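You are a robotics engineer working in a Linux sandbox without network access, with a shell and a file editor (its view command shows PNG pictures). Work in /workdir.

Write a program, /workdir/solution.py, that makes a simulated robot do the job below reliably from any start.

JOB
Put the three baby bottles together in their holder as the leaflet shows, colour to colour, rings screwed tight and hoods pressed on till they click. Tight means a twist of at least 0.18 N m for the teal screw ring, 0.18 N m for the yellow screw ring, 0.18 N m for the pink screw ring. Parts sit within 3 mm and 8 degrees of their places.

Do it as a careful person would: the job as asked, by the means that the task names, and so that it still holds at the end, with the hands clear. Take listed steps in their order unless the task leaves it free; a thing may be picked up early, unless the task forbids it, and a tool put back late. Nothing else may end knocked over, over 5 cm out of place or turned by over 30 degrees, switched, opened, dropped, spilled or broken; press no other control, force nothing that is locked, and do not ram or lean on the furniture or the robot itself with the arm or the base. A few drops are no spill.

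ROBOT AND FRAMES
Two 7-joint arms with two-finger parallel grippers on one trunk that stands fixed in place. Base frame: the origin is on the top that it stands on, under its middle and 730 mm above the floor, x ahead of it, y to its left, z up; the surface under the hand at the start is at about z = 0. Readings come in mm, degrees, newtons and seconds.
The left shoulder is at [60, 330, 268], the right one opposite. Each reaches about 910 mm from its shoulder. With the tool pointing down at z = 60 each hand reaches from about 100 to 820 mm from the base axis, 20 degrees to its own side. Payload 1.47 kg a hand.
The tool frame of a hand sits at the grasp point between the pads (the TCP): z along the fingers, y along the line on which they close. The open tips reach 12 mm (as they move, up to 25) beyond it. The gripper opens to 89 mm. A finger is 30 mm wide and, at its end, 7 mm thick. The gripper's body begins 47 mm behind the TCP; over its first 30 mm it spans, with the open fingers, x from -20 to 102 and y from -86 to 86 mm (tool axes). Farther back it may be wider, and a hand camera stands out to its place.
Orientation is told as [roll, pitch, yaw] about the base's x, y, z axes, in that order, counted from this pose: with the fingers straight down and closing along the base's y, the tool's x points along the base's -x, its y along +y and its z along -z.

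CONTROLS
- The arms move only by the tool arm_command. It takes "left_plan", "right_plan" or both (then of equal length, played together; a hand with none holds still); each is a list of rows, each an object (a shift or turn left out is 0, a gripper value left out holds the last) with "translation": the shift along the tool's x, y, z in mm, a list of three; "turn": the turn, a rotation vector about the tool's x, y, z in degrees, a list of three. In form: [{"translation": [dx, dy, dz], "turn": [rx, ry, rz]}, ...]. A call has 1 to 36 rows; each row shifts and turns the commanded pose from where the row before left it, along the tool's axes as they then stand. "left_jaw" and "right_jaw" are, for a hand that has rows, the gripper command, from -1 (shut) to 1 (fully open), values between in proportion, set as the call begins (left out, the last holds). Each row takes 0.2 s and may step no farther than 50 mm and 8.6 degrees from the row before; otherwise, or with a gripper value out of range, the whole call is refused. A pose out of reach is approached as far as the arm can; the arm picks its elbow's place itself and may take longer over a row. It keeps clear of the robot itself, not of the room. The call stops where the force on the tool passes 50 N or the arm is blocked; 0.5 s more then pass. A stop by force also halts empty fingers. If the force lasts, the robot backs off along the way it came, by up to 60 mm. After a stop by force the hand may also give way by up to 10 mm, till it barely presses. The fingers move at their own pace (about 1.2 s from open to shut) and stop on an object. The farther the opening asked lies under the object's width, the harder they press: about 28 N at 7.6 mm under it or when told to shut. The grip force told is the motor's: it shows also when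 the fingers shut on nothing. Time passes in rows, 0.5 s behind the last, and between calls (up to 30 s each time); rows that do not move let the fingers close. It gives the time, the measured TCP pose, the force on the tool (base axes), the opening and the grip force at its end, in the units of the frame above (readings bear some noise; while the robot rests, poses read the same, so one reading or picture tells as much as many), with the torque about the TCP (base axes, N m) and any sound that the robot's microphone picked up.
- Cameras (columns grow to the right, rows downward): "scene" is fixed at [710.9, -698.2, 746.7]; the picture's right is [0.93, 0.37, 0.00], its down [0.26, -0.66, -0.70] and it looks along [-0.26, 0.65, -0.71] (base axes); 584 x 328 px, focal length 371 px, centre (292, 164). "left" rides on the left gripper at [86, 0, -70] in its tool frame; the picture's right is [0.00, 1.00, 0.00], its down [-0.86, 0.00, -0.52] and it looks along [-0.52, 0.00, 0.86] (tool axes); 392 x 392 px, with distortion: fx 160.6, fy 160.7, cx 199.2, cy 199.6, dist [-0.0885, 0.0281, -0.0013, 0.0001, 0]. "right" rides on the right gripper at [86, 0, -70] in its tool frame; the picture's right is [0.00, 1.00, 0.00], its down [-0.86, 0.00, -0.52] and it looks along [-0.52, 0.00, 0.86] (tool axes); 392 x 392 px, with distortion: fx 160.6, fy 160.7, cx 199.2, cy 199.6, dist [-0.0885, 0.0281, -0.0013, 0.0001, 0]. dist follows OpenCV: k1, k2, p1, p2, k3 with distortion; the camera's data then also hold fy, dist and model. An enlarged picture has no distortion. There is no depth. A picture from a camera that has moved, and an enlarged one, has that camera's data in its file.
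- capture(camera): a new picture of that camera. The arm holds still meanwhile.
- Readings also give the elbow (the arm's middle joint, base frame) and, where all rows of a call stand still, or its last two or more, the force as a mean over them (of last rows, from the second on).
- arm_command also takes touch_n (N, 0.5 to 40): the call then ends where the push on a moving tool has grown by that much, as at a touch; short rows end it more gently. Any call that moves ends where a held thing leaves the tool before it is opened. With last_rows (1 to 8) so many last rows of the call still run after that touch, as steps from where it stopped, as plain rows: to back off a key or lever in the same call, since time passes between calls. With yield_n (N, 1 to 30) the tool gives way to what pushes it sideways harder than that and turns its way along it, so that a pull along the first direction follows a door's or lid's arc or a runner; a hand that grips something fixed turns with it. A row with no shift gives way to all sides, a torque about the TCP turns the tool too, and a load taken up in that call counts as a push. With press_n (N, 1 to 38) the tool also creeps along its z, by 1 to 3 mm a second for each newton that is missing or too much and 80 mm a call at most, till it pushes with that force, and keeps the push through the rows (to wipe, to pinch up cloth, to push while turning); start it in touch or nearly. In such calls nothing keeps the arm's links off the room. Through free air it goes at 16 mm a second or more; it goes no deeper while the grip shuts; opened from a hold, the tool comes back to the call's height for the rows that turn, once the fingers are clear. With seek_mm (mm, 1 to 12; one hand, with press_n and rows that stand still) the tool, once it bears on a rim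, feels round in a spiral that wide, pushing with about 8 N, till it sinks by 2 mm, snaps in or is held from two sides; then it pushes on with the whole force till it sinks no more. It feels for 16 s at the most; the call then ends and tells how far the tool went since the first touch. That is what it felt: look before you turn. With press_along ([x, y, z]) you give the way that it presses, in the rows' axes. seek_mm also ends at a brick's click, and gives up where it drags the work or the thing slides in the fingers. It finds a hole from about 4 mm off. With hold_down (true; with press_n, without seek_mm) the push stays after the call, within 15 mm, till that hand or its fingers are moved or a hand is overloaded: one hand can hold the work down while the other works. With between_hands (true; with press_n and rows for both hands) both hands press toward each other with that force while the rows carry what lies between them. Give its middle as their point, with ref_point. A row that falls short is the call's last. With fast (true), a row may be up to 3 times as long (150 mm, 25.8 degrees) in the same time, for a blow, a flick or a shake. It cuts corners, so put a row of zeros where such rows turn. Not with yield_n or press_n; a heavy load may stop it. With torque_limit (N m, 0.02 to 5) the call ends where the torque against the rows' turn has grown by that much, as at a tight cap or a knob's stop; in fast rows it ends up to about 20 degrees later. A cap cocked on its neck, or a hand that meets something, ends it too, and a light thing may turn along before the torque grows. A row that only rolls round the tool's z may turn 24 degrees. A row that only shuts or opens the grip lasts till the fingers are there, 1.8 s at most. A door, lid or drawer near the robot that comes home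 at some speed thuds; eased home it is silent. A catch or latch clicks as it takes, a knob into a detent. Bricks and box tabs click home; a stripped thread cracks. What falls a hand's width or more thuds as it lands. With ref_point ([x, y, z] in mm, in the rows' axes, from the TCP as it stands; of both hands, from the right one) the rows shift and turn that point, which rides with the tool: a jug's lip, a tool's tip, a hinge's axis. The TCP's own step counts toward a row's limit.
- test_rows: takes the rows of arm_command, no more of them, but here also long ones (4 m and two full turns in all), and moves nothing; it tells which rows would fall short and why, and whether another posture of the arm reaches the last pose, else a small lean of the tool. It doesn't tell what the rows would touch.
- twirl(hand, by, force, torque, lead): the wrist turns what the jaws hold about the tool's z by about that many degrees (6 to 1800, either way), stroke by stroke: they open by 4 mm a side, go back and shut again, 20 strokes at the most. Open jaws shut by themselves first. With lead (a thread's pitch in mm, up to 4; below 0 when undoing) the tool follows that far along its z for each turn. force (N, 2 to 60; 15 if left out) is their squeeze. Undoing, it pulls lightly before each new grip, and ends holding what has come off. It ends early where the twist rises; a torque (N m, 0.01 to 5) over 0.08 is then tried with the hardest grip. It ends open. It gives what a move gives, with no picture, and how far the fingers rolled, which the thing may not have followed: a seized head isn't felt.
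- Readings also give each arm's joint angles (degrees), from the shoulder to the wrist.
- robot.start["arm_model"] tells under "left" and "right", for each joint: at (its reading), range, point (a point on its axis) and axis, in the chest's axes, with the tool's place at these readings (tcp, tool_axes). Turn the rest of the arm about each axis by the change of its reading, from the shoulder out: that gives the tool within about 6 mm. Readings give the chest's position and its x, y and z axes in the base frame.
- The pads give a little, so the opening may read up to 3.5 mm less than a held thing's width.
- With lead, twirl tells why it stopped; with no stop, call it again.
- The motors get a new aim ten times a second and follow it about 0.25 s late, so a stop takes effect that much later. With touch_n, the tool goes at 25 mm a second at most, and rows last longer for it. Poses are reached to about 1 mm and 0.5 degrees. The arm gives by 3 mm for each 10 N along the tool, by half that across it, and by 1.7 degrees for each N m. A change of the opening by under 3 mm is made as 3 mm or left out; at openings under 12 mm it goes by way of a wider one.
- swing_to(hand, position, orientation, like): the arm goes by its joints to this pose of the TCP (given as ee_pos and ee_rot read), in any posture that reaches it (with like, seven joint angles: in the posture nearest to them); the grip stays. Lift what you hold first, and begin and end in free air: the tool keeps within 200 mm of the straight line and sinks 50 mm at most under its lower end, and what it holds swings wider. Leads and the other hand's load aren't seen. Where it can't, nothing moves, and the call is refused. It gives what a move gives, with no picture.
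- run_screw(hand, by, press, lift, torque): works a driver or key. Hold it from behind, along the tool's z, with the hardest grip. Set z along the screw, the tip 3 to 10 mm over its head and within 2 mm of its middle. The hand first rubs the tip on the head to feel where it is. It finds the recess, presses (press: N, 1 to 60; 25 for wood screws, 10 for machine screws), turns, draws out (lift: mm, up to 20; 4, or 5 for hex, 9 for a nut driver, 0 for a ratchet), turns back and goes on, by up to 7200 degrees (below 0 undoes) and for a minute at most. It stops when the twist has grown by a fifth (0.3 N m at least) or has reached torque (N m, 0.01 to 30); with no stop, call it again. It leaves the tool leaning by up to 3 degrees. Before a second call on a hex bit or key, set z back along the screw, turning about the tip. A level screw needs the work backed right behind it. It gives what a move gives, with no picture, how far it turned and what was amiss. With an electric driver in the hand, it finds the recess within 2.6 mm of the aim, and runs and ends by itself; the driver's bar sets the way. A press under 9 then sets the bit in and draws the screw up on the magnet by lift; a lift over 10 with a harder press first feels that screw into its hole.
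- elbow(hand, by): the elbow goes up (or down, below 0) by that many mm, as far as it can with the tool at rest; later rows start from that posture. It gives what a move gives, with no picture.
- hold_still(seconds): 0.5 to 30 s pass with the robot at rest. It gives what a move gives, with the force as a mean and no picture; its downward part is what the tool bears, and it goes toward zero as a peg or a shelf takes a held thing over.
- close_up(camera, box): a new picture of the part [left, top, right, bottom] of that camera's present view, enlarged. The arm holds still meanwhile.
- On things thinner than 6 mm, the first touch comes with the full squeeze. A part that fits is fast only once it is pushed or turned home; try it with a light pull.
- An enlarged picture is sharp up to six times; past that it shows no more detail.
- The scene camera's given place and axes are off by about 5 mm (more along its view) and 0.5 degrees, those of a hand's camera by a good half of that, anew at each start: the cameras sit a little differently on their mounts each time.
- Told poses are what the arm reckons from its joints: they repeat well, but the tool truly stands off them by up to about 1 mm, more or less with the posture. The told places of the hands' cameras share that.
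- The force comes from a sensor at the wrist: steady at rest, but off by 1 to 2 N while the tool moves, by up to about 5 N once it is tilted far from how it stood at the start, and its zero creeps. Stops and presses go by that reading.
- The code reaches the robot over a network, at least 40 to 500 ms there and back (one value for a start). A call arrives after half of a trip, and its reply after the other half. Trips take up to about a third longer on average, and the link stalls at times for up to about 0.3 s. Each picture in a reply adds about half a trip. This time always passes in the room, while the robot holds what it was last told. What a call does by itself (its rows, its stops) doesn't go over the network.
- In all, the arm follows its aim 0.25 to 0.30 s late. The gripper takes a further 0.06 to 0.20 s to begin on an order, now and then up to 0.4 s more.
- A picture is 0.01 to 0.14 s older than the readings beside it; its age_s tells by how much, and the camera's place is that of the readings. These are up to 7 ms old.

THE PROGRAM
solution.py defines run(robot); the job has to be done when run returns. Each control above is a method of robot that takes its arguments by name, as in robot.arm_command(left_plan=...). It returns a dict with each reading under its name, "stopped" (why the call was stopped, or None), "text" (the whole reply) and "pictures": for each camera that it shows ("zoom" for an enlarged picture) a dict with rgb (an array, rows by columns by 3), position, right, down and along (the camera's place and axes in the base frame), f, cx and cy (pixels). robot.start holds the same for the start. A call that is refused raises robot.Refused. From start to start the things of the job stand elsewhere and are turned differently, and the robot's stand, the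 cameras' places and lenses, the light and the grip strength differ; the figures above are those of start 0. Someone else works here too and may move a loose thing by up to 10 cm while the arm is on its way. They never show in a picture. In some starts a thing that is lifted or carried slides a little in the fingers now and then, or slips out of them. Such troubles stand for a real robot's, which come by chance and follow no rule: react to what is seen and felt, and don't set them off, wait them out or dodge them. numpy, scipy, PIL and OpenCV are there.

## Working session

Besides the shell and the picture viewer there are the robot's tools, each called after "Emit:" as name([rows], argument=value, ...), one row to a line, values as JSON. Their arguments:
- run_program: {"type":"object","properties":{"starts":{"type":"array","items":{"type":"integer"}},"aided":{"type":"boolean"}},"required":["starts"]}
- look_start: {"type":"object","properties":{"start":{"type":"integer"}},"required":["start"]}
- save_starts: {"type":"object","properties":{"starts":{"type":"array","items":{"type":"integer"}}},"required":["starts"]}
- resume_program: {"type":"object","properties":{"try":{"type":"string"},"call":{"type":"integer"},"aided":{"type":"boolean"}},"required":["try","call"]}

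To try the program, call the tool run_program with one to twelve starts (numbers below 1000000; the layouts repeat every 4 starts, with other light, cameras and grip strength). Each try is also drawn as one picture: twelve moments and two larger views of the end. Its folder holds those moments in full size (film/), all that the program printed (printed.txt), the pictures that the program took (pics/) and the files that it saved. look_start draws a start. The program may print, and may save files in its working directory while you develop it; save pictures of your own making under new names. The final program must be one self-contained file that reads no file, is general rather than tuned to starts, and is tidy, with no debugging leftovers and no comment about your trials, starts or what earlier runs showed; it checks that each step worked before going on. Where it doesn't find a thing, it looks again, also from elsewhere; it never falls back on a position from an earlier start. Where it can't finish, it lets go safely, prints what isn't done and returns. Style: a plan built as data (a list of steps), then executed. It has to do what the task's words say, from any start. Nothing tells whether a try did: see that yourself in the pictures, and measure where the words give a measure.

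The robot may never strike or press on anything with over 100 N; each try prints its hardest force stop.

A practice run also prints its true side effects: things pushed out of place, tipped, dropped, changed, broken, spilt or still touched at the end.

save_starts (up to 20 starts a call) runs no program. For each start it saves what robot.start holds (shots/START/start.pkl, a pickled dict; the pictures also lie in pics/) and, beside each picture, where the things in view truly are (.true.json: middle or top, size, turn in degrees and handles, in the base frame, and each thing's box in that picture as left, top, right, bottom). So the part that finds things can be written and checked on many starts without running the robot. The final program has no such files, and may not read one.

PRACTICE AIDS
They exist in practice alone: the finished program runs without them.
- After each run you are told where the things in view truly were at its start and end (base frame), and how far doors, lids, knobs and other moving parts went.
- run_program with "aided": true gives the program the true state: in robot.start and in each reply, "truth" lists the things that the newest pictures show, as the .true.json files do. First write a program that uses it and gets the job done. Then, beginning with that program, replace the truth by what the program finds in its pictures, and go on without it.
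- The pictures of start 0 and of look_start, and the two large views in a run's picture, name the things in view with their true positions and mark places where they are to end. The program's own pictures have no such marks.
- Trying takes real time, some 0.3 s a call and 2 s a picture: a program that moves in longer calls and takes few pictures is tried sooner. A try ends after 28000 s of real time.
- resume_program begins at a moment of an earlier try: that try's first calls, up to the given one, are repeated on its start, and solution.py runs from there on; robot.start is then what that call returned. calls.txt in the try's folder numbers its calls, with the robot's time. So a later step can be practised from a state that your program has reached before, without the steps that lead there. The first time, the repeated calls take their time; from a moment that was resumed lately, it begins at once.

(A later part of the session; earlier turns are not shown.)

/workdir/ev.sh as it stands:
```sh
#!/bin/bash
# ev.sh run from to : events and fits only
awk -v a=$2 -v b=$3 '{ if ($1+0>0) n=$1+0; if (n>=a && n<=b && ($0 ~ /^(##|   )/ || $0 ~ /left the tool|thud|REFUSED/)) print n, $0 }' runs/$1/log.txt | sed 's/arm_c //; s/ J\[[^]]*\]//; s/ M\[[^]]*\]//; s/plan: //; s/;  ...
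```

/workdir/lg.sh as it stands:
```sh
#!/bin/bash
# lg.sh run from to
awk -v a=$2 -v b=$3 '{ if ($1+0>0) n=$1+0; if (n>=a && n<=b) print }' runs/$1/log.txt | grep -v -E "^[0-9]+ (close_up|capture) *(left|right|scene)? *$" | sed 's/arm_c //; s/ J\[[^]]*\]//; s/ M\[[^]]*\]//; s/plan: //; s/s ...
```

Emit:
run_program(starts=[6,9,12,13,14,15,16,17,18,19,20,21], aided=true)

```text
start 6: the program ran to its end; ended at 707 s after 515 calls; force stops 0; side effects: none; picture: runs/032_start6/film.png
truly, at the start (base frame, mm): bottle holder middle [404.0, -66.0, 26.0], turned 135.0 degrees; teal vented bottle middle [577.0, -317.0, 57.0], turned 135.0 degrees; vent tube middle [595.0, -180.0, 43.0], turned 135.0 degrees; bottle nipple middle [200.0, 34.0, 29.0], turned 135.0 degrees; yellow vented bottle middle [637.0, -378.0, 57.0], turned 135.0 degrees; vent tube middle [655.0, -240.0, 43.0], turned 135.0 degrees; bottle nipple middle [140.0, 94.0, 29.0], turned 135.0 degrees; pink vented bottle middle [517.0, -257.0, 57.0], turned 135.0 degrees; vent tube middle [715.0, -300.0, 43.0], turned 135.0 degrees; bottle nipple middle [80.0, 154.0, 29.0], turned 135.0 degrees; teal screw ring middle [140.0, 214.0, 20.0], turned 45.0 degrees; teal bottle hood middle [324.0, 157.0, 33.0], turned 45.0 degrees; yellow screw ring middle [260.0, 94.0, 20.0], turned 45.0 degrees; yellow bottle hood middle [264.0, 217.0, 33.0], turned 45.0 degrees; pink screw ring middle [200.0, 154.0, 20.0], turned 45.0 degrees; pink bottle hood middle [204.0, 278.0, 33.0], turned 45.0 degrees
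truly, at the end (base frame, mm): bottle holder middle [405.0, -66.0, 26.0], turned 135.0 degrees; teal vented bottle middle [465.0, -126.0, 63.0], turned 164.0 degrees; vent tube middle [465.0, -126.0, 85.0], turned 164.0 degrees; bottle nipple middle [465.0, -126.0, 135.0], turned 105.0 degrees; yellow vented bottle middle [405.0, -66.0, 63.0], turned -151.0 degrees; bottle nipple middle [406.0, -67.0, 135.0], turned 45.0 degrees; pink vented bottle middle [345.0, -4.0, 63.0], turned 136.0 degrees; bottle nipple middle [346.0, -3.0, 135.0], turned 32.0 degrees; teal screw ring middle [465.0, -126.0, 111.0], turned -42.0 degrees; teal bottle hood middle [465.0, -126.0, 137.0], turned 15.0 degrees; yellow screw ring middle [405.0, -66.0, 111.0], turned 33.0 degrees; yellow bottle hood middle [405.0, -66.0, 137.0], turned -106.0 degrees; pink screw ring middle [345.0, -4.0, 111.0], turned -29.0 degrees; pink bottle hood middle [345.0, -4.0, 137.0], turned -74.0 degrees; grey project board middle [433.0, -38.0, 23.0], turned 135.0 degrees; baby bottle leaflet middle [250.0, -276.0, 133.0], turned 138.0 degrees
[515 707] All three bottles are put together.
[515 707] real: 1268 s, cpu 46 s

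start 9: the program ran to its end; ended at 907 s after 503 calls; force stops 0; side effects: none; picture: runs/032_start9/film.png
truly, at the start (base frame, mm): bottle holder middle [431.0, 17.0, 26.0], turned 91.0 degrees; teal vented bottle middle [379.0, -283.0, 57.0], turned 91.0 degrees; vent tube middle [489.0, -197.0, 43.0], turned 91.0 degrees; bottle nipple middle [354.0, 232.0, 29.0], turned 91.0 degrees; yellow vented bottle middle [380.0, -368.0, 57.0], turned 91.0 degrees; vent tube middle [489.0, -282.0, 43.0], turned 91.0 degrees; bottle nipple middle [353.0, 317.0, 29.0], turned 91.0 degrees; pink vented bottle middle [379.0, -198.0, 57.0], turned 91.0 degrees; vent tube middle [490.0, -367.0, 43.0], turned 91.0 degrees; bottle nipple middle [352.0, 402.0, 29.0], turned 91.0 degrees; teal screw ring middle [437.0, 402.0, 20.0], turned 1.0 degrees; teal bottle hood middle [529.0, 233.0, 33.0], turned 1.0 degrees; yellow screw ring middle [439.0, 232.0, 20.0], turned 1.0 degrees; yellow bottle hood middle [528.0, 318.0, 33.0], turned 1.0 degrees; pink screw ring middle [438.0, 317.0, 20.0], turned 1.0 degrees; pink bottle hood middle [527.0, 403.0, 33.0], turned 1.0 degrees
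truly, at the end (base frame, mm): bottle holder middle [432.0, 17.0, 26.0], turned 91.0 degrees; teal vented bottle middle [432.0, -69.0, 63.0], turned 57.0 degrees; vent tube middle [432.0, -69.0, 85.0], turned 102.0 degrees; yellow vented bottle middle [431.0, 17.0, 63.0], turned 55.0 degrees; vent tube middle [431.0, 16.0, 85.0], turned 101.0 degrees; pink vented bottle middle [432.0, 103.0, 63.0], turned 60.0 degrees; teal screw ring middle [432.0, -69.0, 111.0], turned -101.0 degrees; teal bottle hood middle [432.0, -69.0, 137.0], turned -44.0 degrees; yellow screw ring middle [431.0, 17.0, 111.0], turned -16.0 degrees; yellow bottle hood middle [431.0, 17.0, 137.0], turned -30.0 degrees; pink screw ring middle [432.0, 103.0, 111.0], turned -55.0 degrees; pink bottle hood middle [432.0, 103.0, 137.0], turned -60.0 degrees; grey project board middle [471.0, 18.0, 23.0], turned 91.0 degrees; baby bottle leaflet middle [159.0, -19.0, 133.0], turned 90.0 degrees; toddler t-shirt middle [342.0, -638.0, 35.0], its own corners (two of the hem, then the upper outer ends) [[435.0, -614.0, 4.0], [342.0, -608.0, 1.0], [266.0, -573.0, 3.0], [374.0, -734.0, 1.0]], the middle of its top edge [251.0, -679.0, 9.0], 22% lying open
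[503 907] All three bottles are put together.
[503 907] real: 1445 s, cpu 44 s

start 12: the program ran to its end; ended at 738 s after 533 calls; force stops 0; side effects: none; picture: runs/032_start12/film.png
truly, at the start (base frame, mm): bottle holder middle [439.0, -38.0, 26.0], turned 90.0 degrees; teal vented bottle middle [382.0, -337.0, 57.0], turned 90.0 degrees; vent tube middle [492.0, -253.0, 43.0], turned 90.0 degrees; bottle nipple middle [365.0, 178.0, 29.0], turned 90.0 degrees; yellow vented bottle middle [381.0, -422.0, 57.0], turned 90.0 degrees; vent tube middle [492.0, -338.0, 43.0], turned 90.0 degrees; bottle nipple middle [366.0, 263.0, 29.0], turned 90.0 degrees; pink vented bottle middle [382.0, -252.0, 57.0], turned 90.0 degrees; vent tube middle [491.0, -423.0, 43.0], turned 90.0 degrees; bottle nipple middle [366.0, 348.0, 29.0], turned 90.0 degrees; teal screw ring middle [451.0, 347.0, 20.0], turned 0.0 degrees; teal bottle hood middle [540.0, 176.0, 33.0], turned 0.0 degrees; yellow screw ring middle [450.0, 177.0, 20.0], turned 0.0 degrees; yellow bottle hood middle [541.0, 261.0, 33.0], turned 0.0 degrees; pink screw ring middle [451.0, 262.0, 20.0], turned 0.0 degrees; pink bottle hood middle [541.0, 346.0, 33.0], turned 0.0 degrees
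truly, at the end (base frame, mm): bottle holder middle [439.0, -38.0, 26.0], turned 90.0 degrees; teal vented bottle middle [438.0, -124.0, 63.0], turned 53.0 degrees; vent tube middle [438.0, -124.0, 85.0], turned 54.0 degrees; bottle nipple middle [437.0, -124.0, 135.0], turned 79.0 degrees; yellow vented bottle middle [439.0, -38.0, 63.0], turned 114.0 degrees; bottle nipple middle [438.0, -38.0, 135.0], turned 99.0 degrees; pink vented bottle middle [439.0, 48.0, 63.0], turned 69.0 degrees; teal screw ring middle [438.0, -124.0, 111.0], turned -18.0 degrees; teal bottle hood middle [438.0, -124.0, 137.0], turned -46.0 degrees; yellow screw ring middle [439.0, -38.0, 111.0], turned -102.0 degrees; yellow bottle hood middle [439.0, -38.0, 137.0], turned -36.0 degrees; pink screw ring middle [439.0, 48.0, 111.0], turned -62.0 degrees; pink bottle hood middle [439.0, 48.0, 137.0], turned -60.0 degrees; grey project board middle [479.0, -38.0, 23.0], turned 90.0 degrees; baby bottle leaflet middle [162.0, -47.0, 133.0], turned 92.0 degrees; toddler t-shirt middle [342.0, -638.0, 35.0], its own corners (two of the hem, then the upper outer ends) [[435.0, -614.0, 4.0], [342.0, -608.0, 1.0], [266.0, -573.0, 3.0], [374.0, -734.0, 1.0]], the middle of its top edge [251.0, -679.0, 9.0], 22% lying open
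[533 738] All three bottles are put together.
[533 738] real: 1269 s, cpu 44 s

start 13: the program ran to its end; ended at 817 s after 509 calls; force stops 0; side effects: none; picture: runs/032_start13/film.png
truly, at the start (base frame, mm): bottle holder middle [431.0, 17.0, 26.0], turned 91.0 degrees; teal vented bottle middle [379.0, -283.0, 57.0], turned 91.0 degrees; vent tube middle [489.0, -197.0, 43.0], turned 91.0 degrees; bottle nipple middle [354.0, 232.0, 29.0], turned 91.0 degrees; yellow vented bottle middle [380.0, -368.0, 57.0], turned 91.0 degrees; vent tube middle [489.0, -282.0, 43.0], turned 91.0 degrees; bottle nipple middle [353.0, 317.0, 29.0], turned 91.0 degrees; pink vented bottle middle [379.0, -198.0, 57.0], turned 91.0 degrees; vent tube middle [490.0, -367.0, 43.0], turned 91.0 degrees; bottle nipple middle [352.0, 402.0, 29.0], turned 91.0 degrees; teal screw ring middle [437.0, 402.0, 20.0], turned 1.0 degrees; teal bottle hood middle [529.0, 233.0, 33.0], turned 1.0 degrees; yellow screw ring middle [439.0, 232.0, 20.0], turned 1.0 degrees; yellow bottle hood middle [528.0, 318.0, 33.0], turned 1.0 degrees; pink screw ring middle [438.0, 317.0, 20.0], turned 1.0 degrees; pink bottle hood middle [527.0, 403.0, 33.0], turned 1.0 degrees
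truly, at the end (base frame, mm): bottle holder middle [432.0, 18.0, 26.0], turned 91.0 degrees; teal vented bottle middle [432.0, -68.0, 63.0], turned 57.0 degrees; vent tube middle [432.0, -68.0, 85.0], turned 56.0 degrees; bottle nipple middle [432.0, -69.0, 135.0], turned 73.0 degrees; yellow vented bottle middle [431.0, 18.0, 63.0], turned 117.0 degrees; bottle nipple middle [431.0, 17.0, 135.0], turned 102.0 degrees; pink vented bottle middle [431.0, 104.0, 63.0], turned 72.0 degrees; teal screw ring middle [432.0, -68.0, 111.0], turned -100.0 degrees; teal bottle hood middle [432.0, -68.0, 137.0], turned -44.0 degrees; yellow screw ring middle [431.0, 18.0, 111.0], turned -16.0 degrees; yellow bottle hood middle [431.0, 18.0, 137.0], turned -29.0 degrees; pink screw ring middle [431.0, 104.0, 111.0], turned -55.0 degrees; pink bottle hood middle [431.0, 104.0, 137.0], turned -59.0 degrees; grey project board middle [471.0, 18.0, 23.0], turned 91.0 degrees; baby bottle leaflet middle [159.0, -19.0, 133.0], turned 90.0 degrees; toddler t-shirt middle [342.0, -638.0, 35.0], its own corners (two of the hem, then the upper outer ends) [[435.0, -614.0, 4.0], [342.0, -608.0, 1.0], [266.0, -573.0, 3.0], [374.0, -734.0, 1.0]], the middle of its top edge [251.0, -679.0, 9.0], 22% lying open
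[509 817] All three bottles are put together.
[509 817] real: 1355 s, cpu 42 s

start 14: the program ran to its end; ended at 894 s after 539 calls; force stops 0; side effects: none; picture: runs/032_start14/film.png
truly, at the start (base frame, mm): bottle holder middle [404.0, -66.0, 26.0], turned 135.0 degrees; teal vented bottle middle [577.0, -317.0, 57.0], turned 135.0 degrees; vent tube middle [595.0, -180.0, 43.0], turned 135.0 degrees; bottle nipple middle [200.0, 34.0, 29.0], turned 135.0 degrees; yellow vented bottle middle [637.0, -378.0, 57.0], turned 135.0 degrees; vent tube middle [655.0, -240.0, 43.0], turned 135.0 degrees; bottle nipple middle [140.0, 94.0, 29.0], turned 135.0 degrees; pink vented bottle middle [517.0, -257.0, 57.0], turned 135.0 degrees; vent tube middle [715.0, -300.0, 43.0], turned 135.0 degrees; bottle nipple middle [80.0, 154.0, 29.0], turned 135.0 degrees; teal screw ring middle [140.0, 214.0, 20.0], turned 45.0 degrees; teal bottle hood middle [324.0, 157.0, 33.0], turned 45.0 degrees; yellow screw ring middle [260.0, 94.0, 20.0], turned 45.0 degrees; yellow bottle hood middle [264.0, 217.0, 33.0], turned 45.0 degrees; pink screw ring middle [200.0, 154.0, 20.0], turned 45.0 degrees; pink bottle hood middle [204.0, 278.0, 33.0], turned 45.0 degrees
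truly, at the end (base frame, mm): bottle holder middle [406.0, -66.0, 26.0], turned 135.0 degrees; teal vented bottle middle [468.0, -126.0, 63.0], turned 135.0 degrees; vent tube middle [468.0, -126.0, 85.0], turned 167.0 degrees; bottle nipple middle [468.0, -127.0, 135.0], turned 108.0 degrees; yellow vented bottle middle [407.0, -66.0, 63.0], turned 152.0 degrees; vent tube middle [407.0, -65.0, 85.0], turned -177.0 degrees; pink vented bottle middle [346.0, -4.0, 63.0], turned 123.0 degrees; vent tube middle [346.0, -5.0, 85.0], turned 140.0 degrees; teal screw ring middle [468.0, -126.0, 111.0], turned -41.0 degrees; teal bottle hood middle [468.0, -126.0, 137.0], turned 0.0 degrees; yellow screw ring middle [407.0, -66.0, 111.0], turned 39.0 degrees; yellow bottle hood middle [407.0, -66.0, 137.0], turned -104.0 degrees; pink screw ring middle [346.0, -4.0, 111.0], turned -21.0 degrees; pink bottle hood middle [346.0, -4.0, 137.0], turned -84.0 degrees; grey project board middle [433.0, -38.0, 23.0], turned 135.0 degrees; baby bottle leaflet middle [250.0, -276.0, 133.0], turned 138.0 degrees
[66 107] Trouble: the pink bottle is not where it was.
[110 174] Trouble: the right hand stopped: stopped in row 2 (right hand): the held thing left the tool; the commanded pose is now the measured one.
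[170 269] Trouble: the fingers did not shut on the nipple for the teal bottle.
[539 894] All three bottles are put together.
[539 894] real: 1526 s, cpu 55 s

start 15: the program ran to its end; ended at 754 s after 486 calls; force stops 0; side effects: none; picture: runs/032_start15/film.png
truly, at the start (base frame, mm): bottle holder middle [443.0, 129.0, 26.0], turned 89.0 degrees; teal vented bottle middle [383.0, -170.0, 57.0], turned 89.0 degrees; vent tube middle [494.0, -87.0, 43.0], turned 89.0 degrees; bottle nipple middle [371.0, 345.0, 29.0], turned 89.0 degrees; yellow vented bottle middle [382.0, -255.0, 57.0], turned 89.0 degrees; vent tube middle [493.0, -172.0, 43.0], turned 89.0 degrees; bottle nipple middle [373.0, 430.0, 29.0], turned 89.0 degrees; pink vented bottle middle [384.0, -85.0, 57.0], turned 89.0 degrees; vent tube middle [492.0, -257.0, 43.0], turned 89.0 degrees; bottle nipple middle [374.0, 515.0, 29.0], turned 89.0 degrees; teal screw ring middle [459.0, 514.0, 20.0], turned -1.0 degrees; teal bottle hood middle [546.0, 343.0, 33.0], turned -1.0 degrees; yellow screw ring middle [456.0, 344.0, 20.0], turned -1.0 degrees; yellow bottle hood middle [548.0, 428.0, 33.0], turned -1.0 degrees; pink screw ring middle [458.0, 429.0, 20.0], turned -1.0 degrees; pink bottle hood middle [549.0, 513.0, 33.0], turned -1.0 degrees
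truly, at the end (base frame, mm): bottle holder middle [444.0, 130.0, 26.0], turned 89.0 degrees; teal vented bottle middle [441.0, 45.0, 63.0], turned 116.0 degrees; vent tube middle [441.0, 45.0, 85.0], turned 114.0 degrees; bottle nipple middle [442.0, 44.0, 135.0], turned 54.0 degrees; yellow vented bottle middle [444.0, 131.0, 63.0], turned 140.0 degrees; vent tube middle [444.0, 131.0, 85.0], turned 105.0 degrees; pink vented bottle middle [445.0, 216.0, 63.0], turned 77.0 degrees; vent tube middle [445.0, 216.0, 85.0], turned 135.0 degrees; teal screw ring middle [441.0, 45.0, 111.0], turned -102.0 degrees; teal bottle hood middle [441.0, 45.0, 137.0], turned -16.0 degrees; yellow screw ring middle [444.0, 131.0, 111.0], turned -5.0 degrees; yellow bottle hood middle [444.0, 131.0, 137.0], turned -76.0 degrees; pink screw ring middle [445.0, 216.0, 111.0], turned -72.0 degrees; pink bottle hood middle [445.0, 216.0, 137.0], turned -165.0 degrees; grey project board middle [483.0, 129.0, 23.0], turned 89.0 degrees; baby bottle leaflet middle [171.0, -24.0, 133.0], turned 94.0 degrees
[486 754] All three bottles are put together.
[486 754] real: 1264 s, cpu 43 s

start 16: the program ran to its end; ended at 911 s after 517 calls; force stops 0; side effects: none; picture: runs/032_start16/film.png
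truly, at the start (base frame, mm): bottle holder middle [439.0, -38.0, 26.0], turned 90.0 degrees; teal vented bottle middle [382.0, -337.0, 57.0], turned 90.0 degrees; vent tube middle [492.0, -253.0, 43.0], turned 90.0 degrees; bottle nipple middle [365.0, 178.0, 29.0], turned 90.0 degrees; yellow vented bottle middle [381.0, -422.0, 57.0], turned 90.0 degrees; vent tube middle [492.0, -338.0, 43.0], turned 90.0 degrees; bottle nipple middle [366.0, 263.0, 29.0], turned 90.0 degrees; pink vented bottle middle [382.0, -252.0, 57.0], turned 90.0 degrees; vent tube middle [491.0, -423.0, 43.0], turned 90.0 degrees; bottle nipple middle [366.0, 348.0, 29.0], turned 90.0 degrees; teal screw ring middle [451.0, 347.0, 20.0], turned 0.0 degrees; teal bottle hood middle [540.0, 176.0, 33.0], turned 0.0 degrees; yellow screw ring middle [450.0, 177.0, 20.0], turned 0.0 degrees; yellow bottle hood middle [541.0, 261.0, 33.0], turned 0.0 degrees; pink screw ring middle [451.0, 262.0, 20.0], turned 0.0 degrees; pink bottle hood middle [541.0, 346.0, 33.0], turned 0.0 degrees
truly, at the end (base frame, mm): bottle holder middle [439.0, -39.0, 26.0], turned 90.0 degrees; teal vented bottle middle [438.0, -126.0, 63.0], turned 58.0 degrees; bottle nipple middle [439.0, -126.0, 135.0], turned 81.0 degrees; yellow vented bottle middle [439.0, -40.0, 63.0], turned 115.0 degrees; bottle nipple middle [439.0, -40.0, 135.0], turned 87.0 degrees; pink vented bottle middle [440.0, 46.0, 63.0], turned 81.0 degrees; vent tube middle [440.0, 46.0, 85.0], turned 139.0 degrees; bottle nipple middle [440.0, 45.0, 135.0], turned 2.0 degrees; teal screw ring middle [438.0, -126.0, 111.0], turned -11.0 degrees; teal bottle hood middle [438.0, -126.0, 137.0], turned -46.0 degrees; yellow screw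 ring middle [439.0, -40.0, 111.0], turned -12.0 degrees; yellow bottle hood middle [439.0, -40.0, 137.0], turned -31.0 degrees; pink screw ring middle [440.0, 46.0, 111.0], turned -78.0 degrees; pink bottle hood middle [440.0, 46.0, 137.0], turned -57.0 degrees; grey project board middle [479.0, -38.0, 23.0], turned 90.0 degrees; baby bottle leaflet middle [162.0, -47.0, 133.0], turned 92.0 degrees
[4 0] Trouble: the right arm has no place to stand aside.
[341 612] Trouble: the pink ring is not where it was.
[517 911] All three bottles are put together.
[517 911] real: 1465 s, cpu 50 s

start 17: the program ran to its end; ended at 759 s after 536 calls; force stops 0; side effects: none; picture: runs/032_start17/film.png
truly, at the start (base frame, mm): bottle holder middle [431.0, 17.0, 26.0], turned 91.0 degrees; teal vented bottle middle [379.0, -283.0, 57.0], turned 91.0 degrees; vent tube middle [489.0, -197.0, 43.0], turned 91.0 degrees; bottle nipple middle [354.0, 232.0, 29.0], turned 91.0 degrees; yellow vented bottle middle [380.0, -368.0, 57.0], turned 91.0 degrees; vent tube middle [489.0, -282.0, 43.0], turned 91.0 degrees; bottle nipple middle [353.0, 317.0, 29.0], turned 91.0 degrees; pink vented bottle middle [379.0, -198.0, 57.0], turned 91.0 degrees; vent tube middle [490.0, -367.0, 43.0], turned 91.0 degrees; bottle nipple middle [352.0, 402.0, 29.0], turned 91.0 degrees; teal screw ring middle [437.0, 402.0, 20.0], turned 1.0 degrees; teal bottle hood middle [529.0, 233.0, 33.0], turned 1.0 degrees; yellow screw ring middle [439.0, 232.0, 20.0], turned 1.0 degrees; yellow bottle hood middle [528.0, 318.0, 33.0], turned 1.0 degrees; pink screw ring middle [438.0, 317.0, 20.0], turned 1.0 degrees; pink bottle hood middle [527.0, 403.0, 33.0], turned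 1.0 degrees
truly, at the end (base frame, mm): bottle holder middle [432.0, 18.0, 26.0], turned 91.0 degrees; teal vented bottle middle [434.0, -69.0, 63.0], turned 58.0 degrees; vent tube middle [433.0, -69.0, 85.0], turned 73.0 degrees; yellow vented bottle middle [433.0, 19.0, 63.0], turned 101.0 degrees; vent tube middle [433.0, 19.0, 85.0], turned 102.0 degrees; pink vented bottle middle [432.0, 104.0, 63.0], turned 73.0 degrees; vent tube middle [433.0, 104.0, 85.0], turned 146.0 degrees; teal screw ring middle [434.0, -69.0, 111.0], turned -100.0 degrees; teal bottle hood middle [434.0, -69.0, 137.0], turned -45.0 degrees; yellow screw ring middle [433.0, 19.0, 111.0], turned -10.0 degrees; yellow bottle hood middle [433.0, 19.0, 137.0], turned -30.0 degrees; pink screw ring middle [432.0, 104.0, 111.0], turned -55.0 degrees; pink bottle hood middle [432.0, 104.0, 137.0], turned -30.0 degrees; grey project board middle [471.0, 18.0, 23.0], turned 91.0 degrees; baby bottle leaflet middle [159.0, -19.0, 133.0], turned 90.0 degrees; toddler t-shirt middle [342.0, -638.0, 35.0], its own corners (two of the hem, then the upper outer ends) [[435.0, -614.0, 4.0], [342.0, -608.0, 1.0], [266.0, -573.0, 3.0], [374.0, -734.0, 1.0]], the middle of its top edge [251.0, -679.0, 9.0], 22% lying open
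[147 193] Trouble: the nipple for the teal bottle has been moved.
[151 198] Trouble: the nipple for the teal bottle is not where it was.
[536 759] All three bottles are put together.
[536 759] real: 1323 s, cpu 48 s

start 18: the program ran to its end; ended at 273 s after 190 calls; force stops 0; side effects: none; picture: runs/032_start18/film.png
truly, at the start (base frame, mm): bottle holder middle [404.0, -66.0, 26.0], turned 135.0 degrees; teal vented bottle middle [577.0, -317.0, 57.0], turned 135.0 degrees; vent tube middle [595.0, -180.0, 43.0], turned 135.0 degrees; bottle nipple middle [200.0, 34.0, 29.0], turned 135.0 degrees; yellow vented bottle middle [637.0, -378.0, 57.0], turned 135.0 degrees; vent tube middle [655.0, -240.0, 43.0], turned 135.0 degrees; bottle nipple middle [140.0, 94.0, 29.0], turned 135.0 degrees; pink vented bottle middle [517.0, -257.0, 57.0], turned 135.0 degrees; vent tube middle [715.0, -300.0, 43.0], turned 135.0 degrees; bottle nipple middle [80.0, 154.0, 29.0], turned 135.0 degrees; teal screw ring middle [140.0, 214.0, 20.0], turned 45.0 degrees; teal bottle hood middle [324.0, 157.0, 33.0], turned 45.0 degrees; yellow screw ring middle [260.0, 94.0, 20.0], turned 45.0 degrees; yellow bottle hood middle [264.0, 217.0, 33.0], turned 45.0 degrees; pink screw ring middle [200.0, 154.0, 20.0], turned 45.0 degrees; pink bottle hood middle [204.0, 278.0, 33.0], turned 45.0 degrees
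truly, at the end (base frame, mm): bottle holder middle [404.0, -66.0, 26.0], turned 135.0 degrees; teal vented bottle middle [465.0, -127.0, 63.0], turned 150.0 degrees; vent tube middle [481.0, -784.0, 13.0], turned 4.0 degrees; bottle nipple middle [200.0, 34.0, 29.0], turned 135.0 degrees; yellow vented bottle middle [405.0, -66.0, 63.0], turned 165.0 degrees; vent tube middle [655.0, -240.0, 43.0], turned 135.0 degrees; bottle nipple middle [140.0, 94.0, 29.0], turned 135.0 degrees; pink vented bottle middle [345.0, -5.0, 63.0], turned 150.0 degrees; vent tube middle [715.0, -300.0, 43.0], turned 135.0 degrees; bottle nipple middle [80.0, 154.0, 29.0], turned 135.0 degrees; teal screw ring middle [140.0, 214.0, 20.0], turned 45.0 degrees; teal bottle hood middle [324.0, 157.0, 33.0], turned 45.0 degrees; yellow screw ring middle [260.0, 94.0, 20.0], turned 45.0 degrees; yellow bottle hood middle [264.0, 217.0, 33.0], turned 45.0 degrees; pink screw ring middle [200.0, 154.0, 20.0], turned 45.0 degrees; pink bottle hood middle [204.0, 278.0, 33.0], turned 45.0 degrees
[95 128] Trouble: the right hand stopped: stopped (right hand): the held thing left the tool; the commanded pose is now the measured one.
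[131 195] Trouble: the teal bottle is not where it was.
[145 218] Trouble: the teal bottle is not where it was.
[158 239] Trouble: the teal bottle is not where it was.
[161 243] Trouble: the right hand stopped: stopped (right hand): the held thing left the tool; the commanded pose is now the measured one.
[173 254] Trouble: no free way was found.
[177 259] Trouble: no free way was found.
[187 269] Trouble: no free way was found.
[190 273] Trouble: no free way was found.
[190 273] Not done: put a vent into the teal bottle; put a vent into the yellow bottle; put a vent into the pink bottle; set a nipple on the teal bottle; set a nipple on the yellow bottle; set a nipple on the pink bottle; set the teal ring on; screw the teal ring down; tighten the teal ring; set the yellow ring on; screw the yellow ring down; tighten the yellow ring; set the pink ring on; screw the pink ring down; tighten the pink ring; set the teal hood on; press the teal hood till it clicks; set the yellow hood on; press the yellow hood till it clicks; set the pink hood on; press the pink hood till it clicks.
[190 273] real: 376 s, cpu 37 s

start 19: the program ran to its end; ended at 685 s after 496 calls; force stops 0; side effects: none; picture: runs/032_start19/film.png
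truly, at the start (base frame, mm): bottle holder middle [443.0, 129.0, 26.0], turned 89.0 degrees; teal vented bottle middle [383.0, -170.0, 57.0], turned 89.0 degrees; vent tube middle [494.0, -87.0, 43.0], turned 89.0 degrees; bottle nipple middle [371.0, 345.0, 29.0], turned 89.0 degrees; yellow vented bottle middle [382.0, -255.0, 57.0], turned 89.0 degrees; vent tube middle [493.0, -172.0, 43.0], turned 89.0 degrees; bottle nipple middle [373.0, 430.0, 29.0], turned 89.0 degrees; pink vented bottle middle [384.0, -85.0, 57.0], turned 89.0 degrees; vent tube middle [492.0, -257.0, 43.0], turned 89.0 degrees; bottle nipple middle [374.0, 515.0, 29.0], turned 89.0 degrees; teal screw ring middle [459.0, 514.0, 20.0], turned -1.0 degrees; teal bottle hood middle [546.0, 343.0, 33.0], turned -1.0 degrees; yellow screw ring middle [456.0, 344.0, 20.0], turned -1.0 degrees; yellow bottle hood middle [548.0, 428.0, 33.0], turned -1.0 degrees; pink screw ring middle [458.0, 429.0, 20.0], turned -1.0 degrees; pink bottle hood middle [549.0, 513.0, 33.0], turned -1.0 degrees
truly, at the end (base frame, mm): bottle holder middle [443.0, 129.0, 26.0], turned 89.0 degrees; teal vented bottle middle [443.0, 42.0, 63.0], turned 114.0 degrees; vent tube middle [444.0, 41.0, 85.0], turned 114.0 degrees; bottle nipple middle [444.0, 41.0, 135.0], turned 55.0 degrees; yellow vented bottle middle [443.0, 128.0, 63.0], turned 132.0 degrees; vent tube middle [444.0, 128.0, 85.0], turned 100.0 degrees; pink vented bottle middle [445.0, 214.0, 63.0], turned 68.0 degrees; vent tube middle [445.0, 213.0, 85.0], turned 127.0 degrees; teal screw ring middle [443.0, 42.0, 111.0], turned -102.0 degrees; teal bottle hood middle [443.0, 42.0, 137.0], turned -16.0 degrees; yellow screw ring middle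 [443.0, 128.0, 111.0], turned -102.0 degrees; yellow bottle hood middle [443.0, 128.0, 137.0], turned -151.0 degrees; pink screw ring middle [445.0, 214.0, 111.0], turned -62.0 degrees; pink bottle hood middle [445.0, 214.0, 137.0], turned -91.0 degrees; grey project board middle [483.0, 129.0, 23.0], turned 89.0 degrees; baby bottle leaflet middle [171.0, -24.0, 133.0], turned 94.0 degrees
[496 685] All three bottles are put together.
[496 685] real: 1151 s, cpu 45 s

start 20: the program ran to its end; ended at 699 s after 511 calls; force stops 0; side effects: none; picture: runs/032_start20/film.png
truly, at the start (base frame, mm): bottle holder middle [439.0, -38.0, 26.0], turned 90.0 degrees; teal vented bottle middle [382.0, -337.0, 57.0], turned 90.0 degrees; vent tube middle [492.0, -253.0, 43.0], turned 90.0 degrees; bottle nipple middle [365.0, 178.0, 29.0], turned 90.0 degrees; yellow vented bottle middle [381.0, -422.0, 57.0], turned 90.0 degrees; vent tube middle [492.0, -338.0, 43.0], turned 90.0 degrees; bottle nipple middle [366.0, 263.0, 29.0], turned 90.0 degrees; pink vented bottle middle [382.0, -252.0, 57.0], turned 90.0 degrees; vent tube middle [491.0, -423.0, 43.0], turned 90.0 degrees; bottle nipple middle [366.0, 348.0, 29.0], turned 90.0 degrees; teal screw ring middle [451.0, 347.0, 20.0], turned 0.0 degrees; teal bottle hood middle [540.0, 176.0, 33.0], turned 0.0 degrees; yellow screw ring middle [450.0, 177.0, 20.0], turned 0.0 degrees; yellow bottle hood middle [541.0, 261.0, 33.0], turned 0.0 degrees; pink screw ring middle [451.0, 262.0, 20.0], turned 0.0 degrees; pink bottle hood middle [541.0, 346.0, 33.0], turned 0.0 degrees
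truly, at the end (base frame, mm): bottle holder middle [439.0, -38.0, 26.0], turned 90.0 degrees; teal vented bottle middle [439.0, -125.0, 63.0], turned 51.0 degrees; vent tube middle [439.0, -125.0, 85.0], turned 56.0 degrees; bottle nipple middle [439.0, -125.0, 135.0], turned 87.0 degrees; yellow vented bottle middle [440.0, -39.0, 63.0], turned 122.0 degrees; vent tube middle [440.0, -38.0, 85.0], turned 110.0 degrees; pink vented bottle middle [440.0, 47.0, 63.0], turned 72.0 degrees; vent tube middle [440.0, 47.0, 85.0], turned 143.0 degrees; teal screw ring middle [439.0, -125.0, 111.0], turned -11.0 degrees; teal bottle hood middle [439.0, -125.0, 137.0], turned -45.0 degrees; yellow screw ring middle [440.0, -39.0, 111.0], turned -5.0 degrees; yellow bottle hood middle [440.0, -39.0, 137.0], turned -31.0 degrees; pink screw ring middle [440.0, 47.0, 111.0], turned -62.0 degrees; pink bottle hood middle [440.0, 47.0, 137.0], turned -60.0 degrees; grey project board middle [479.0, -38.0, 23.0], turned 90.0 degrees; baby bottle leaflet middle [162.0, -47.0, 133.0], turned 92.0 degrees
[159 203] Trouble: the nipple for the teal bottle is not where it was.
[511 699] All three bottles are put together.
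[511 699] real: 1168 s, cpu 48 s

start 21: the program ran to its end; ended at 814 s after 531 calls; force stops 0; side effects: none; picture: runs/032_start21/film.png
truly, at the start (base frame, mm): bottle holder middle [431.0, 17.0, 26.0], turned 91.0 degrees; teal vented bottle middle [379.0, -283.0, 57.0], turned 91.0 degrees; vent tube middle [489.0, -197.0, 43.0], turned 91.0 degrees; bottle nipple middle [354.0, 232.0, 29.0], turned 91.0 degrees; yellow vented bottle middle [380.0, -368.0, 57.0], turned 91.0 degrees; vent tube middle [489.0, -282.0, 43.0], turned 91.0 degrees; bottle nipple middle [353.0, 317.0, 29.0], turned 91.0 degrees; pink vented bottle middle [379.0, -198.0, 57.0], turned 91.0 degrees; vent tube middle [490.0, -367.0, 43.0], turned 91.0 degrees; bottle nipple middle [352.0, 402.0, 29.0], turned 91.0 degrees; teal screw ring middle [437.0, 402.0, 20.0], turned 1.0 degrees; teal bottle hood middle [529.0, 233.0, 33.0], turned 1.0 degrees; yellow screw ring middle [439.0, 232.0, 20.0], turned 1.0 degrees; yellow bottle hood middle [528.0, 318.0, 33.0], turned 1.0 degrees; pink screw ring middle [438.0, 317.0, 20.0], turned 1.0 degrees; pink bottle hood middle [527.0, 403.0, 33.0], turned 1.0 degrees
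truly, at the end (base frame, mm): bottle holder middle [431.0, 17.0, 26.0], turned 90.0 degrees; teal vented bottle middle [431.0, -70.0, 63.0], turned 55.0 degrees; vent tube middle [431.0, -70.0, 85.0], turned 55.0 degrees; bottle nipple middle [431.0, -69.0, 135.0], turned 69.0 degrees; yellow vented bottle middle [431.0, 16.0, 63.0], turned 118.0 degrees; vent tube middle [431.0, 16.0, 85.0], turned 89.0 degrees; bottle nipple middle [431.0, 15.0, 135.0], turned 104.0 degrees; pink vented bottle middle [430.0, 102.0, 63.0], turned 74.0 degrees; teal screw ring middle [431.0, -70.0, 111.0], turned -107.0 degrees; teal bottle hood middle [431.0, -70.0, 137.0], turned -44.0 degrees; yellow screw ring middle [431.0, 16.0, 111.0], turned -11.0 degrees; yellow bottle hood middle [431.0, 16.0, 137.0], turned -23.0 degrees; pink screw ring middle [430.0, 102.0, 111.0], turned -56.0 degrees; pink bottle hood middle [430.0, 102.0, 137.0], turned -59.0 degrees; grey project board middle [471.0, 18.0, 23.0], turned 91.0 degrees; baby bottle leaflet middle [159.0, -19.0, 133.0], turned 90.0 degrees
[531 814] All three bottles are put together.
[531 814] real: 1358 s, cpu 48 s
```

```bash
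cd /workdir; ./ev.sh 032_start18 88 190 230
```

```text
88 resting vent teal m 2.80 at [594.4, -179.8, 9.1] tilt 0 az 161 err [-0.6, 0.2, -0.4] true tilt 0 yaw 135.0
91 resting vent teal m 2.27 at [594.4, -179.2, 9.0] tilt 0 az -129 err [-0.6, 0.8, -0.5] true tilt 0 yaw 135.0
94 held vent teal m 2.10 at [594.1, -180.4, 105.1] tilt 0 az 115 err [-1.0, -1.1, -0.4] true tilt 0 yaw 135.0
95 95 [128] r swing p[490.5,-170.4,217.6] r[0.0,0.5,-60.0] F[0.0,-0.1,-0.2] w28.5 g0.0 stopped (right hand): the held thing left the tool
95 ## Trouble: the right hand stopped: stopped (right hand): the held thing left the tool.
100 scan for 1 found 1 ['vent teal [370.0, -192.0, 22.0] tilt 76 m 0.79']
103 fallen vent teal m 1.33 at [396.8, -185.4, 13.4] tilt 76 az -165 err [-1.6, -0.9, 4.3] true tilt 84 yaw 97.0
103 ## Next: put a vent into the teal bottle.
105 resting vent teal m 1.41 at [398.9, -184.8, 16.3] tilt 81 az -166 err [-0.2, 0.1, 4.3] true tilt 84 yaw 97.0
110 held vent teal m 0.54 at [399.4, -184.1, 165.2] tilt 92 az -166 err [0.9, 0.6, 1.3] true tilt 84 yaw 97.0
119 fallen vent teal m 1.92 at [623.7, -54.9, 13.3] tilt 75 az -118 err [-0.3, -0.6, 0.1] true tilt 75 yaw 128.0
119 ## Next: put a vent into the teal bottle.
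122 resting vent teal m 2.25 at [623.8, -54.5, 13.6] tilt 75 az -118 err [-0.3, -0.2, 0.1] true tilt 75 yaw 128.0
127 held vent teal m 2.83 at [623.8, -53.9, 58.5] tilt 76 az -118 err [-0.4, 0.3, -0.4] true tilt 75 yaw 127.0
131 resting bottle teal m 0.37 at [447.2, -142.6, 15.0] tilt 0 az 70 err [-17.8, -15.6, -0.0] true tilt 0 yaw 150.0
131 ## Trouble: the teal bottle is not where it was.
139 resting bottle teal m 2.17 at [464.1, -127.7, 15.0] tilt 0 az -3 err [-0.9, -0.7, 0.0] true tilt 0 yaw 150.0
139 resting bottle yellow m 2.21 at [404.4, -66.4, 15.0] tilt 0 az 21 err [-0.6, -0.4, 0.0] true tilt 0 yaw 165.0
139 resting bottle pink m 2.14 at [343.6, -6.2, 15.1] tilt 0 az 20 err [-1.4, -1.2, 0.1] true tilt 0 yaw 150.0
141 seated bottle teal m 2.00 at [464.7, -128.0, 14.8] tilt 0 az 150 err [-0.4, -1.0, -0.2] true tilt 0 yaw 150.0
141 ## Next: put a vent into the teal bottle.
142 held vent teal m 2.77 at [436.3, -282.5, 295.4] tilt 54 az -91 err [-1.3, 0.5, -0.8] true tilt 53 yaw 120.0
145 resting bottle teal m 0.34 at [446.5, -144.3, 15.0] tilt 0 az 103 err [-18.5, -17.3, -0.0] true tilt 0 yaw 150.0
145 ## Trouble: the teal bottle is not where it was.
152 resting bottle teal m 2.11 at [464.5, -127.6, 15.0] tilt 0 az -98 err [-0.5, -0.6, -0.0] true tilt 0 yaw 150.0
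152 resting bottle yellow m 2.18 at [404.9, -66.4, 15.0] tilt 0 az -51 err [-0.1, -0.4, -0.0] true tilt 0 yaw 165.0
152 resting bottle pink m 2.05 at [344.0, -6.2, 15.1] tilt 0 az -177 err [-1.0, -1.2, 0.1] true tilt 0 yaw 150.0
154 seated bottle teal m 2.13 at [464.9, -127.5, 14.8] tilt 0 az -156 err [-0.2, -0.6, -0.2] true tilt 0 yaw 150.0
154 ## Next: put a vent into the teal bottle.
155 held vent teal m 2.77 at [437.1, -282.4, 294.5] tilt 54 az -91 err [-0.4, 0.6, -0.8] true tilt 53 yaw 120.0
158 resting bottle teal m 0.30 at [448.7, -142.4, 15.0] tilt 0 az 59 err [-16.3, -15.4, -0.0] true tilt 0 yaw 150.0
158 ## Trouble: the teal bottle is not where it was.
161 161 [243] r swing p[567.3,-474.8,361.2] r[-5.6,9.4,62.0] F[-0.6,-1.8,0.3] w30.3 g0.0 stopped (right hand): the held thing left the tool
161 ## Trouble: the right hand stopped: stopped (right hand): the held thing left the tool.
166 resting vent pink m 2.00 at [714.3, -301.2, 9.0] tilt 0 az -107 err [-0.7, -1.2, -0.5] true tilt 0 yaw 135.0
166 scan for 1 found 0 []
166 scan for 1 found 0 []
170 scan for 1 found 0 []
173 resting vent yellow m 2.70 at [654.6, -240.0, 9.2] tilt 0 az 129 err [-0.4, -0.0, -0.3] true tilt 0 yaw 135.0
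173 resting vent pink m 2.58 at [714.7, -300.6, 9.1] tilt 0 az -127 err [-0.3, -0.6, -0.4] true tilt 0 yaw 135.0
173 scan for 1 found 0 []
173 scan for 1 found 1 ['vent teal [488.0, -779.0, 22.0] tilt 76 m 0.54']
173 ## Trouble: no free way was found.
177 scan for 1 found 1 ['vent teal [478.0, -777.0, 22.0] tilt 76 m 0.57']
177 ## Trouble: no free way was found.
180 scan for 1 found 0 []
180 scan for 1 found 0 []
184 scan for 1 found 0 []
187 resting vent yellow m 2.72 at [654.6, -239.9, 9.3] tilt 0 az 123 err [-0.4, 0.1, -0.2] true tilt 0 yaw 135.0
187 resting vent pink m 2.60 at [714.7, -300.4, 9.1] tilt 0 az -172 err [-0.3, -0.4, -0.4] true tilt 0 yaw 135.0
187 scan for 1 found 0 []
187 scan for 1 found 1 ['vent teal [490.0, -778.0, 22.0] tilt 76 m 0.56']
187 ## Trouble: no free way was found.
190 scan for 1 found 1 ['vent teal [490.0, -779.0, 22.0] tilt 76 m 0.70']
190 ## Trouble: no free way was found.
190 ## Not done: put a vent into the teal bottle; put a vent into the yellow bottle; put a vent into the pink bottle; set a nipple on the teal bottle; set a nipple on the yellow bottle; set a nipple on the pink bottle; set the tea
190 ## real: 376 s, cpu 37 s
```

```bash
cd /workdir; ./lg.sh 032_start18 152 166 230
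```

```text
   fit_resting bottle teal m 2.11 at [464.5, -127.6, 15.0] tilt 0 az -98 err [-0.5, -0.6, -0.0] true tilt 0 yaw 150.0
   fit_resting bottle yellow m 2.18 at [404.9, -66.4, 15.0] tilt 0 az -51 err [-0.1, -0.4, -0.0] true tilt 0 yaw 165.0
   fit_resting bottle pink m 2.05 at [344.0, -6.2, 15.1] tilt 0 az -177 err [-1.0, -1.2, 0.1] true tilt 0 yaw 150.0
153 [234] l swing  p[457.7,-131.0,200.1] r[-0.1,-0.1,-150.2] F[0.1,0.3,0.1] w71.1 g0.1  
   fit_seated bottle teal m 2.13 at [464.9, -127.5, 14.8] tilt 0 az -156 err [-0.2, -0.6, -0.2] true tilt 0 yaw 150.0
## Next: put a vent into the teal bottle.
   fit_held vent teal m 2.77 at [437.1, -282.4, 294.5] tilt 54 az -91 err [-0.4, 0.6, -0.8] true tilt 53 yaw 120.0
156 [237] l swing  p[597.6,321.5,335.6] r[-0.3,3.1,-102.4] F[0.0,-0.2,0.1] w71.1 g0.1  
157 [239] r swing  p[458.2,-115.0,213.1] r[0.1,40.2,120.1] F[-0.2,0.0,-0.7] w39.3 g20.7
   fit_resting bottle teal m 0.30 at [448.7, -142.4, 15.0] tilt 0 az 59 err [-16.3, -15.4, -0.0] true tilt 0 yaw 150.0
## Trouble: the teal bottle is not where it was.
159 [240] r {4} p[458.2,-115.9,213.1] r[0.2,40.2,120.0] F[0.2,0.0,-0.3] w39.3 g21.8  
160 [241] r {1} p[458.6,-115.6,254.1] r[0.2,40.5,120.3] F[0.2,0.0,-0.3] w39.3 g21.0  
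161 [243] r swing  p[567.3,-474.8,361.2] r[-5.6,9.4,62.0] F[-0.6,-1.8,0.3] w30.3 g0.0 stopped (right hand): the held thing left the tool
## Trouble: the right hand stopped: stopped (right hand): the held thing left the tool
162 [245] r {4} p[567.8,-473.5,361.9] r[-5.6,9.4,62.2] F[-0.1,-0.1,-0.2] w30.3 g0.0  
163 [246] r {1,jaw: 50} p[567.8,-473.5,361.8] r[-5.6,9.4,62.2] F[-0.1,-0.1,-0.2] w49.5 g0.1  
164 [248] r swing  p[583.4,-485.2,300.2] r[-0.2,-0.1,105.0] F[-0.1,-0.1,-0.1] w49.5 g0.1  
   fit_resting vent pink m 2.00 at [714.3, -301.2, 9.0] tilt 0 az -107 err [-0.7, -1.2, -0.5] true tilt 0 yaw 135.0
   scan for 1 found 0 []
   scan for 1 found 0 []
```

```bash
cd /workdir; ls runs/032_start18/pics | tail -70 | tr '\n' ' '; cat montage.py | head -30
```

```text
132_zoom.json 132_zoom.png 142_zoom.json 142_zoom.png 146_zoom.json 146_zoom.png 152_zoom.json 152_zoom.png 156_zoom.json 156_zoom.png 163_zoom.json 163_zoom.png 166_zoom.json 166_zoom.png 168_zoom.json 168_zoom.png 169_zoom.json 169_zoom.png 172_zoom.json 172_zoom.png 178_zoom.json 178_zoom.png 180_zoom.json 180_zoom.png 183_zoom.json 183_zoom.png 184_zoom.json 184_zoom.png 187_zoom.json 187_zoom.png 195_zoom.json 195_zoom.png 196_right.json 196_right.png 197_zoom.json 197_zoom.png 198_zoom.json 198_zoom.png 199_zoom.json 199_zoom.png 200_zoom.json 200_zoom.png 202_zoom.json 202_zoom.png 203_right.json 203_right.png 206_zoom.json 206_zoom.png 207_right.json 207_right.png 210_zoom.json 210_zoom.png 211_right.json 211_right.png 212_zoom.json 212_zoom.png 213_zoom.json 213_zoom.png 214_zoom.json 214_zoom.png 215_zoom.json 215_zoom.png 217_zoom.json 217_zoom.png 218_right.json 218_right.png 220_zoom.json 220_zoom.png 221_right.json 221_right.png import sys
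from PIL import Image
def montage(files, out, cols=2, scale=1.0):
    ims=[Image.open(f).convert('RGB') for f in files]
    w=max(i.width for i in ims); h=max(i.height for i in ims)
    rows=(len(ims)+cols-1)//cols
    W=Image.new('RGB',(w*cols,h*rows))
    for k,i in enumerate(ims): W.paste(i,((k%cols)*w,(k//cols)*h))
    if scale!=1: W=W.resize((int(W.width*scale),int(W.height*scale)),Image.LANCZOS)
    W.save(out)
if __name__=="__main__":
    montage(sys.argv[4:], sys.argv[1], int(sys.argv[2]), float(sys.argv[3]))
```

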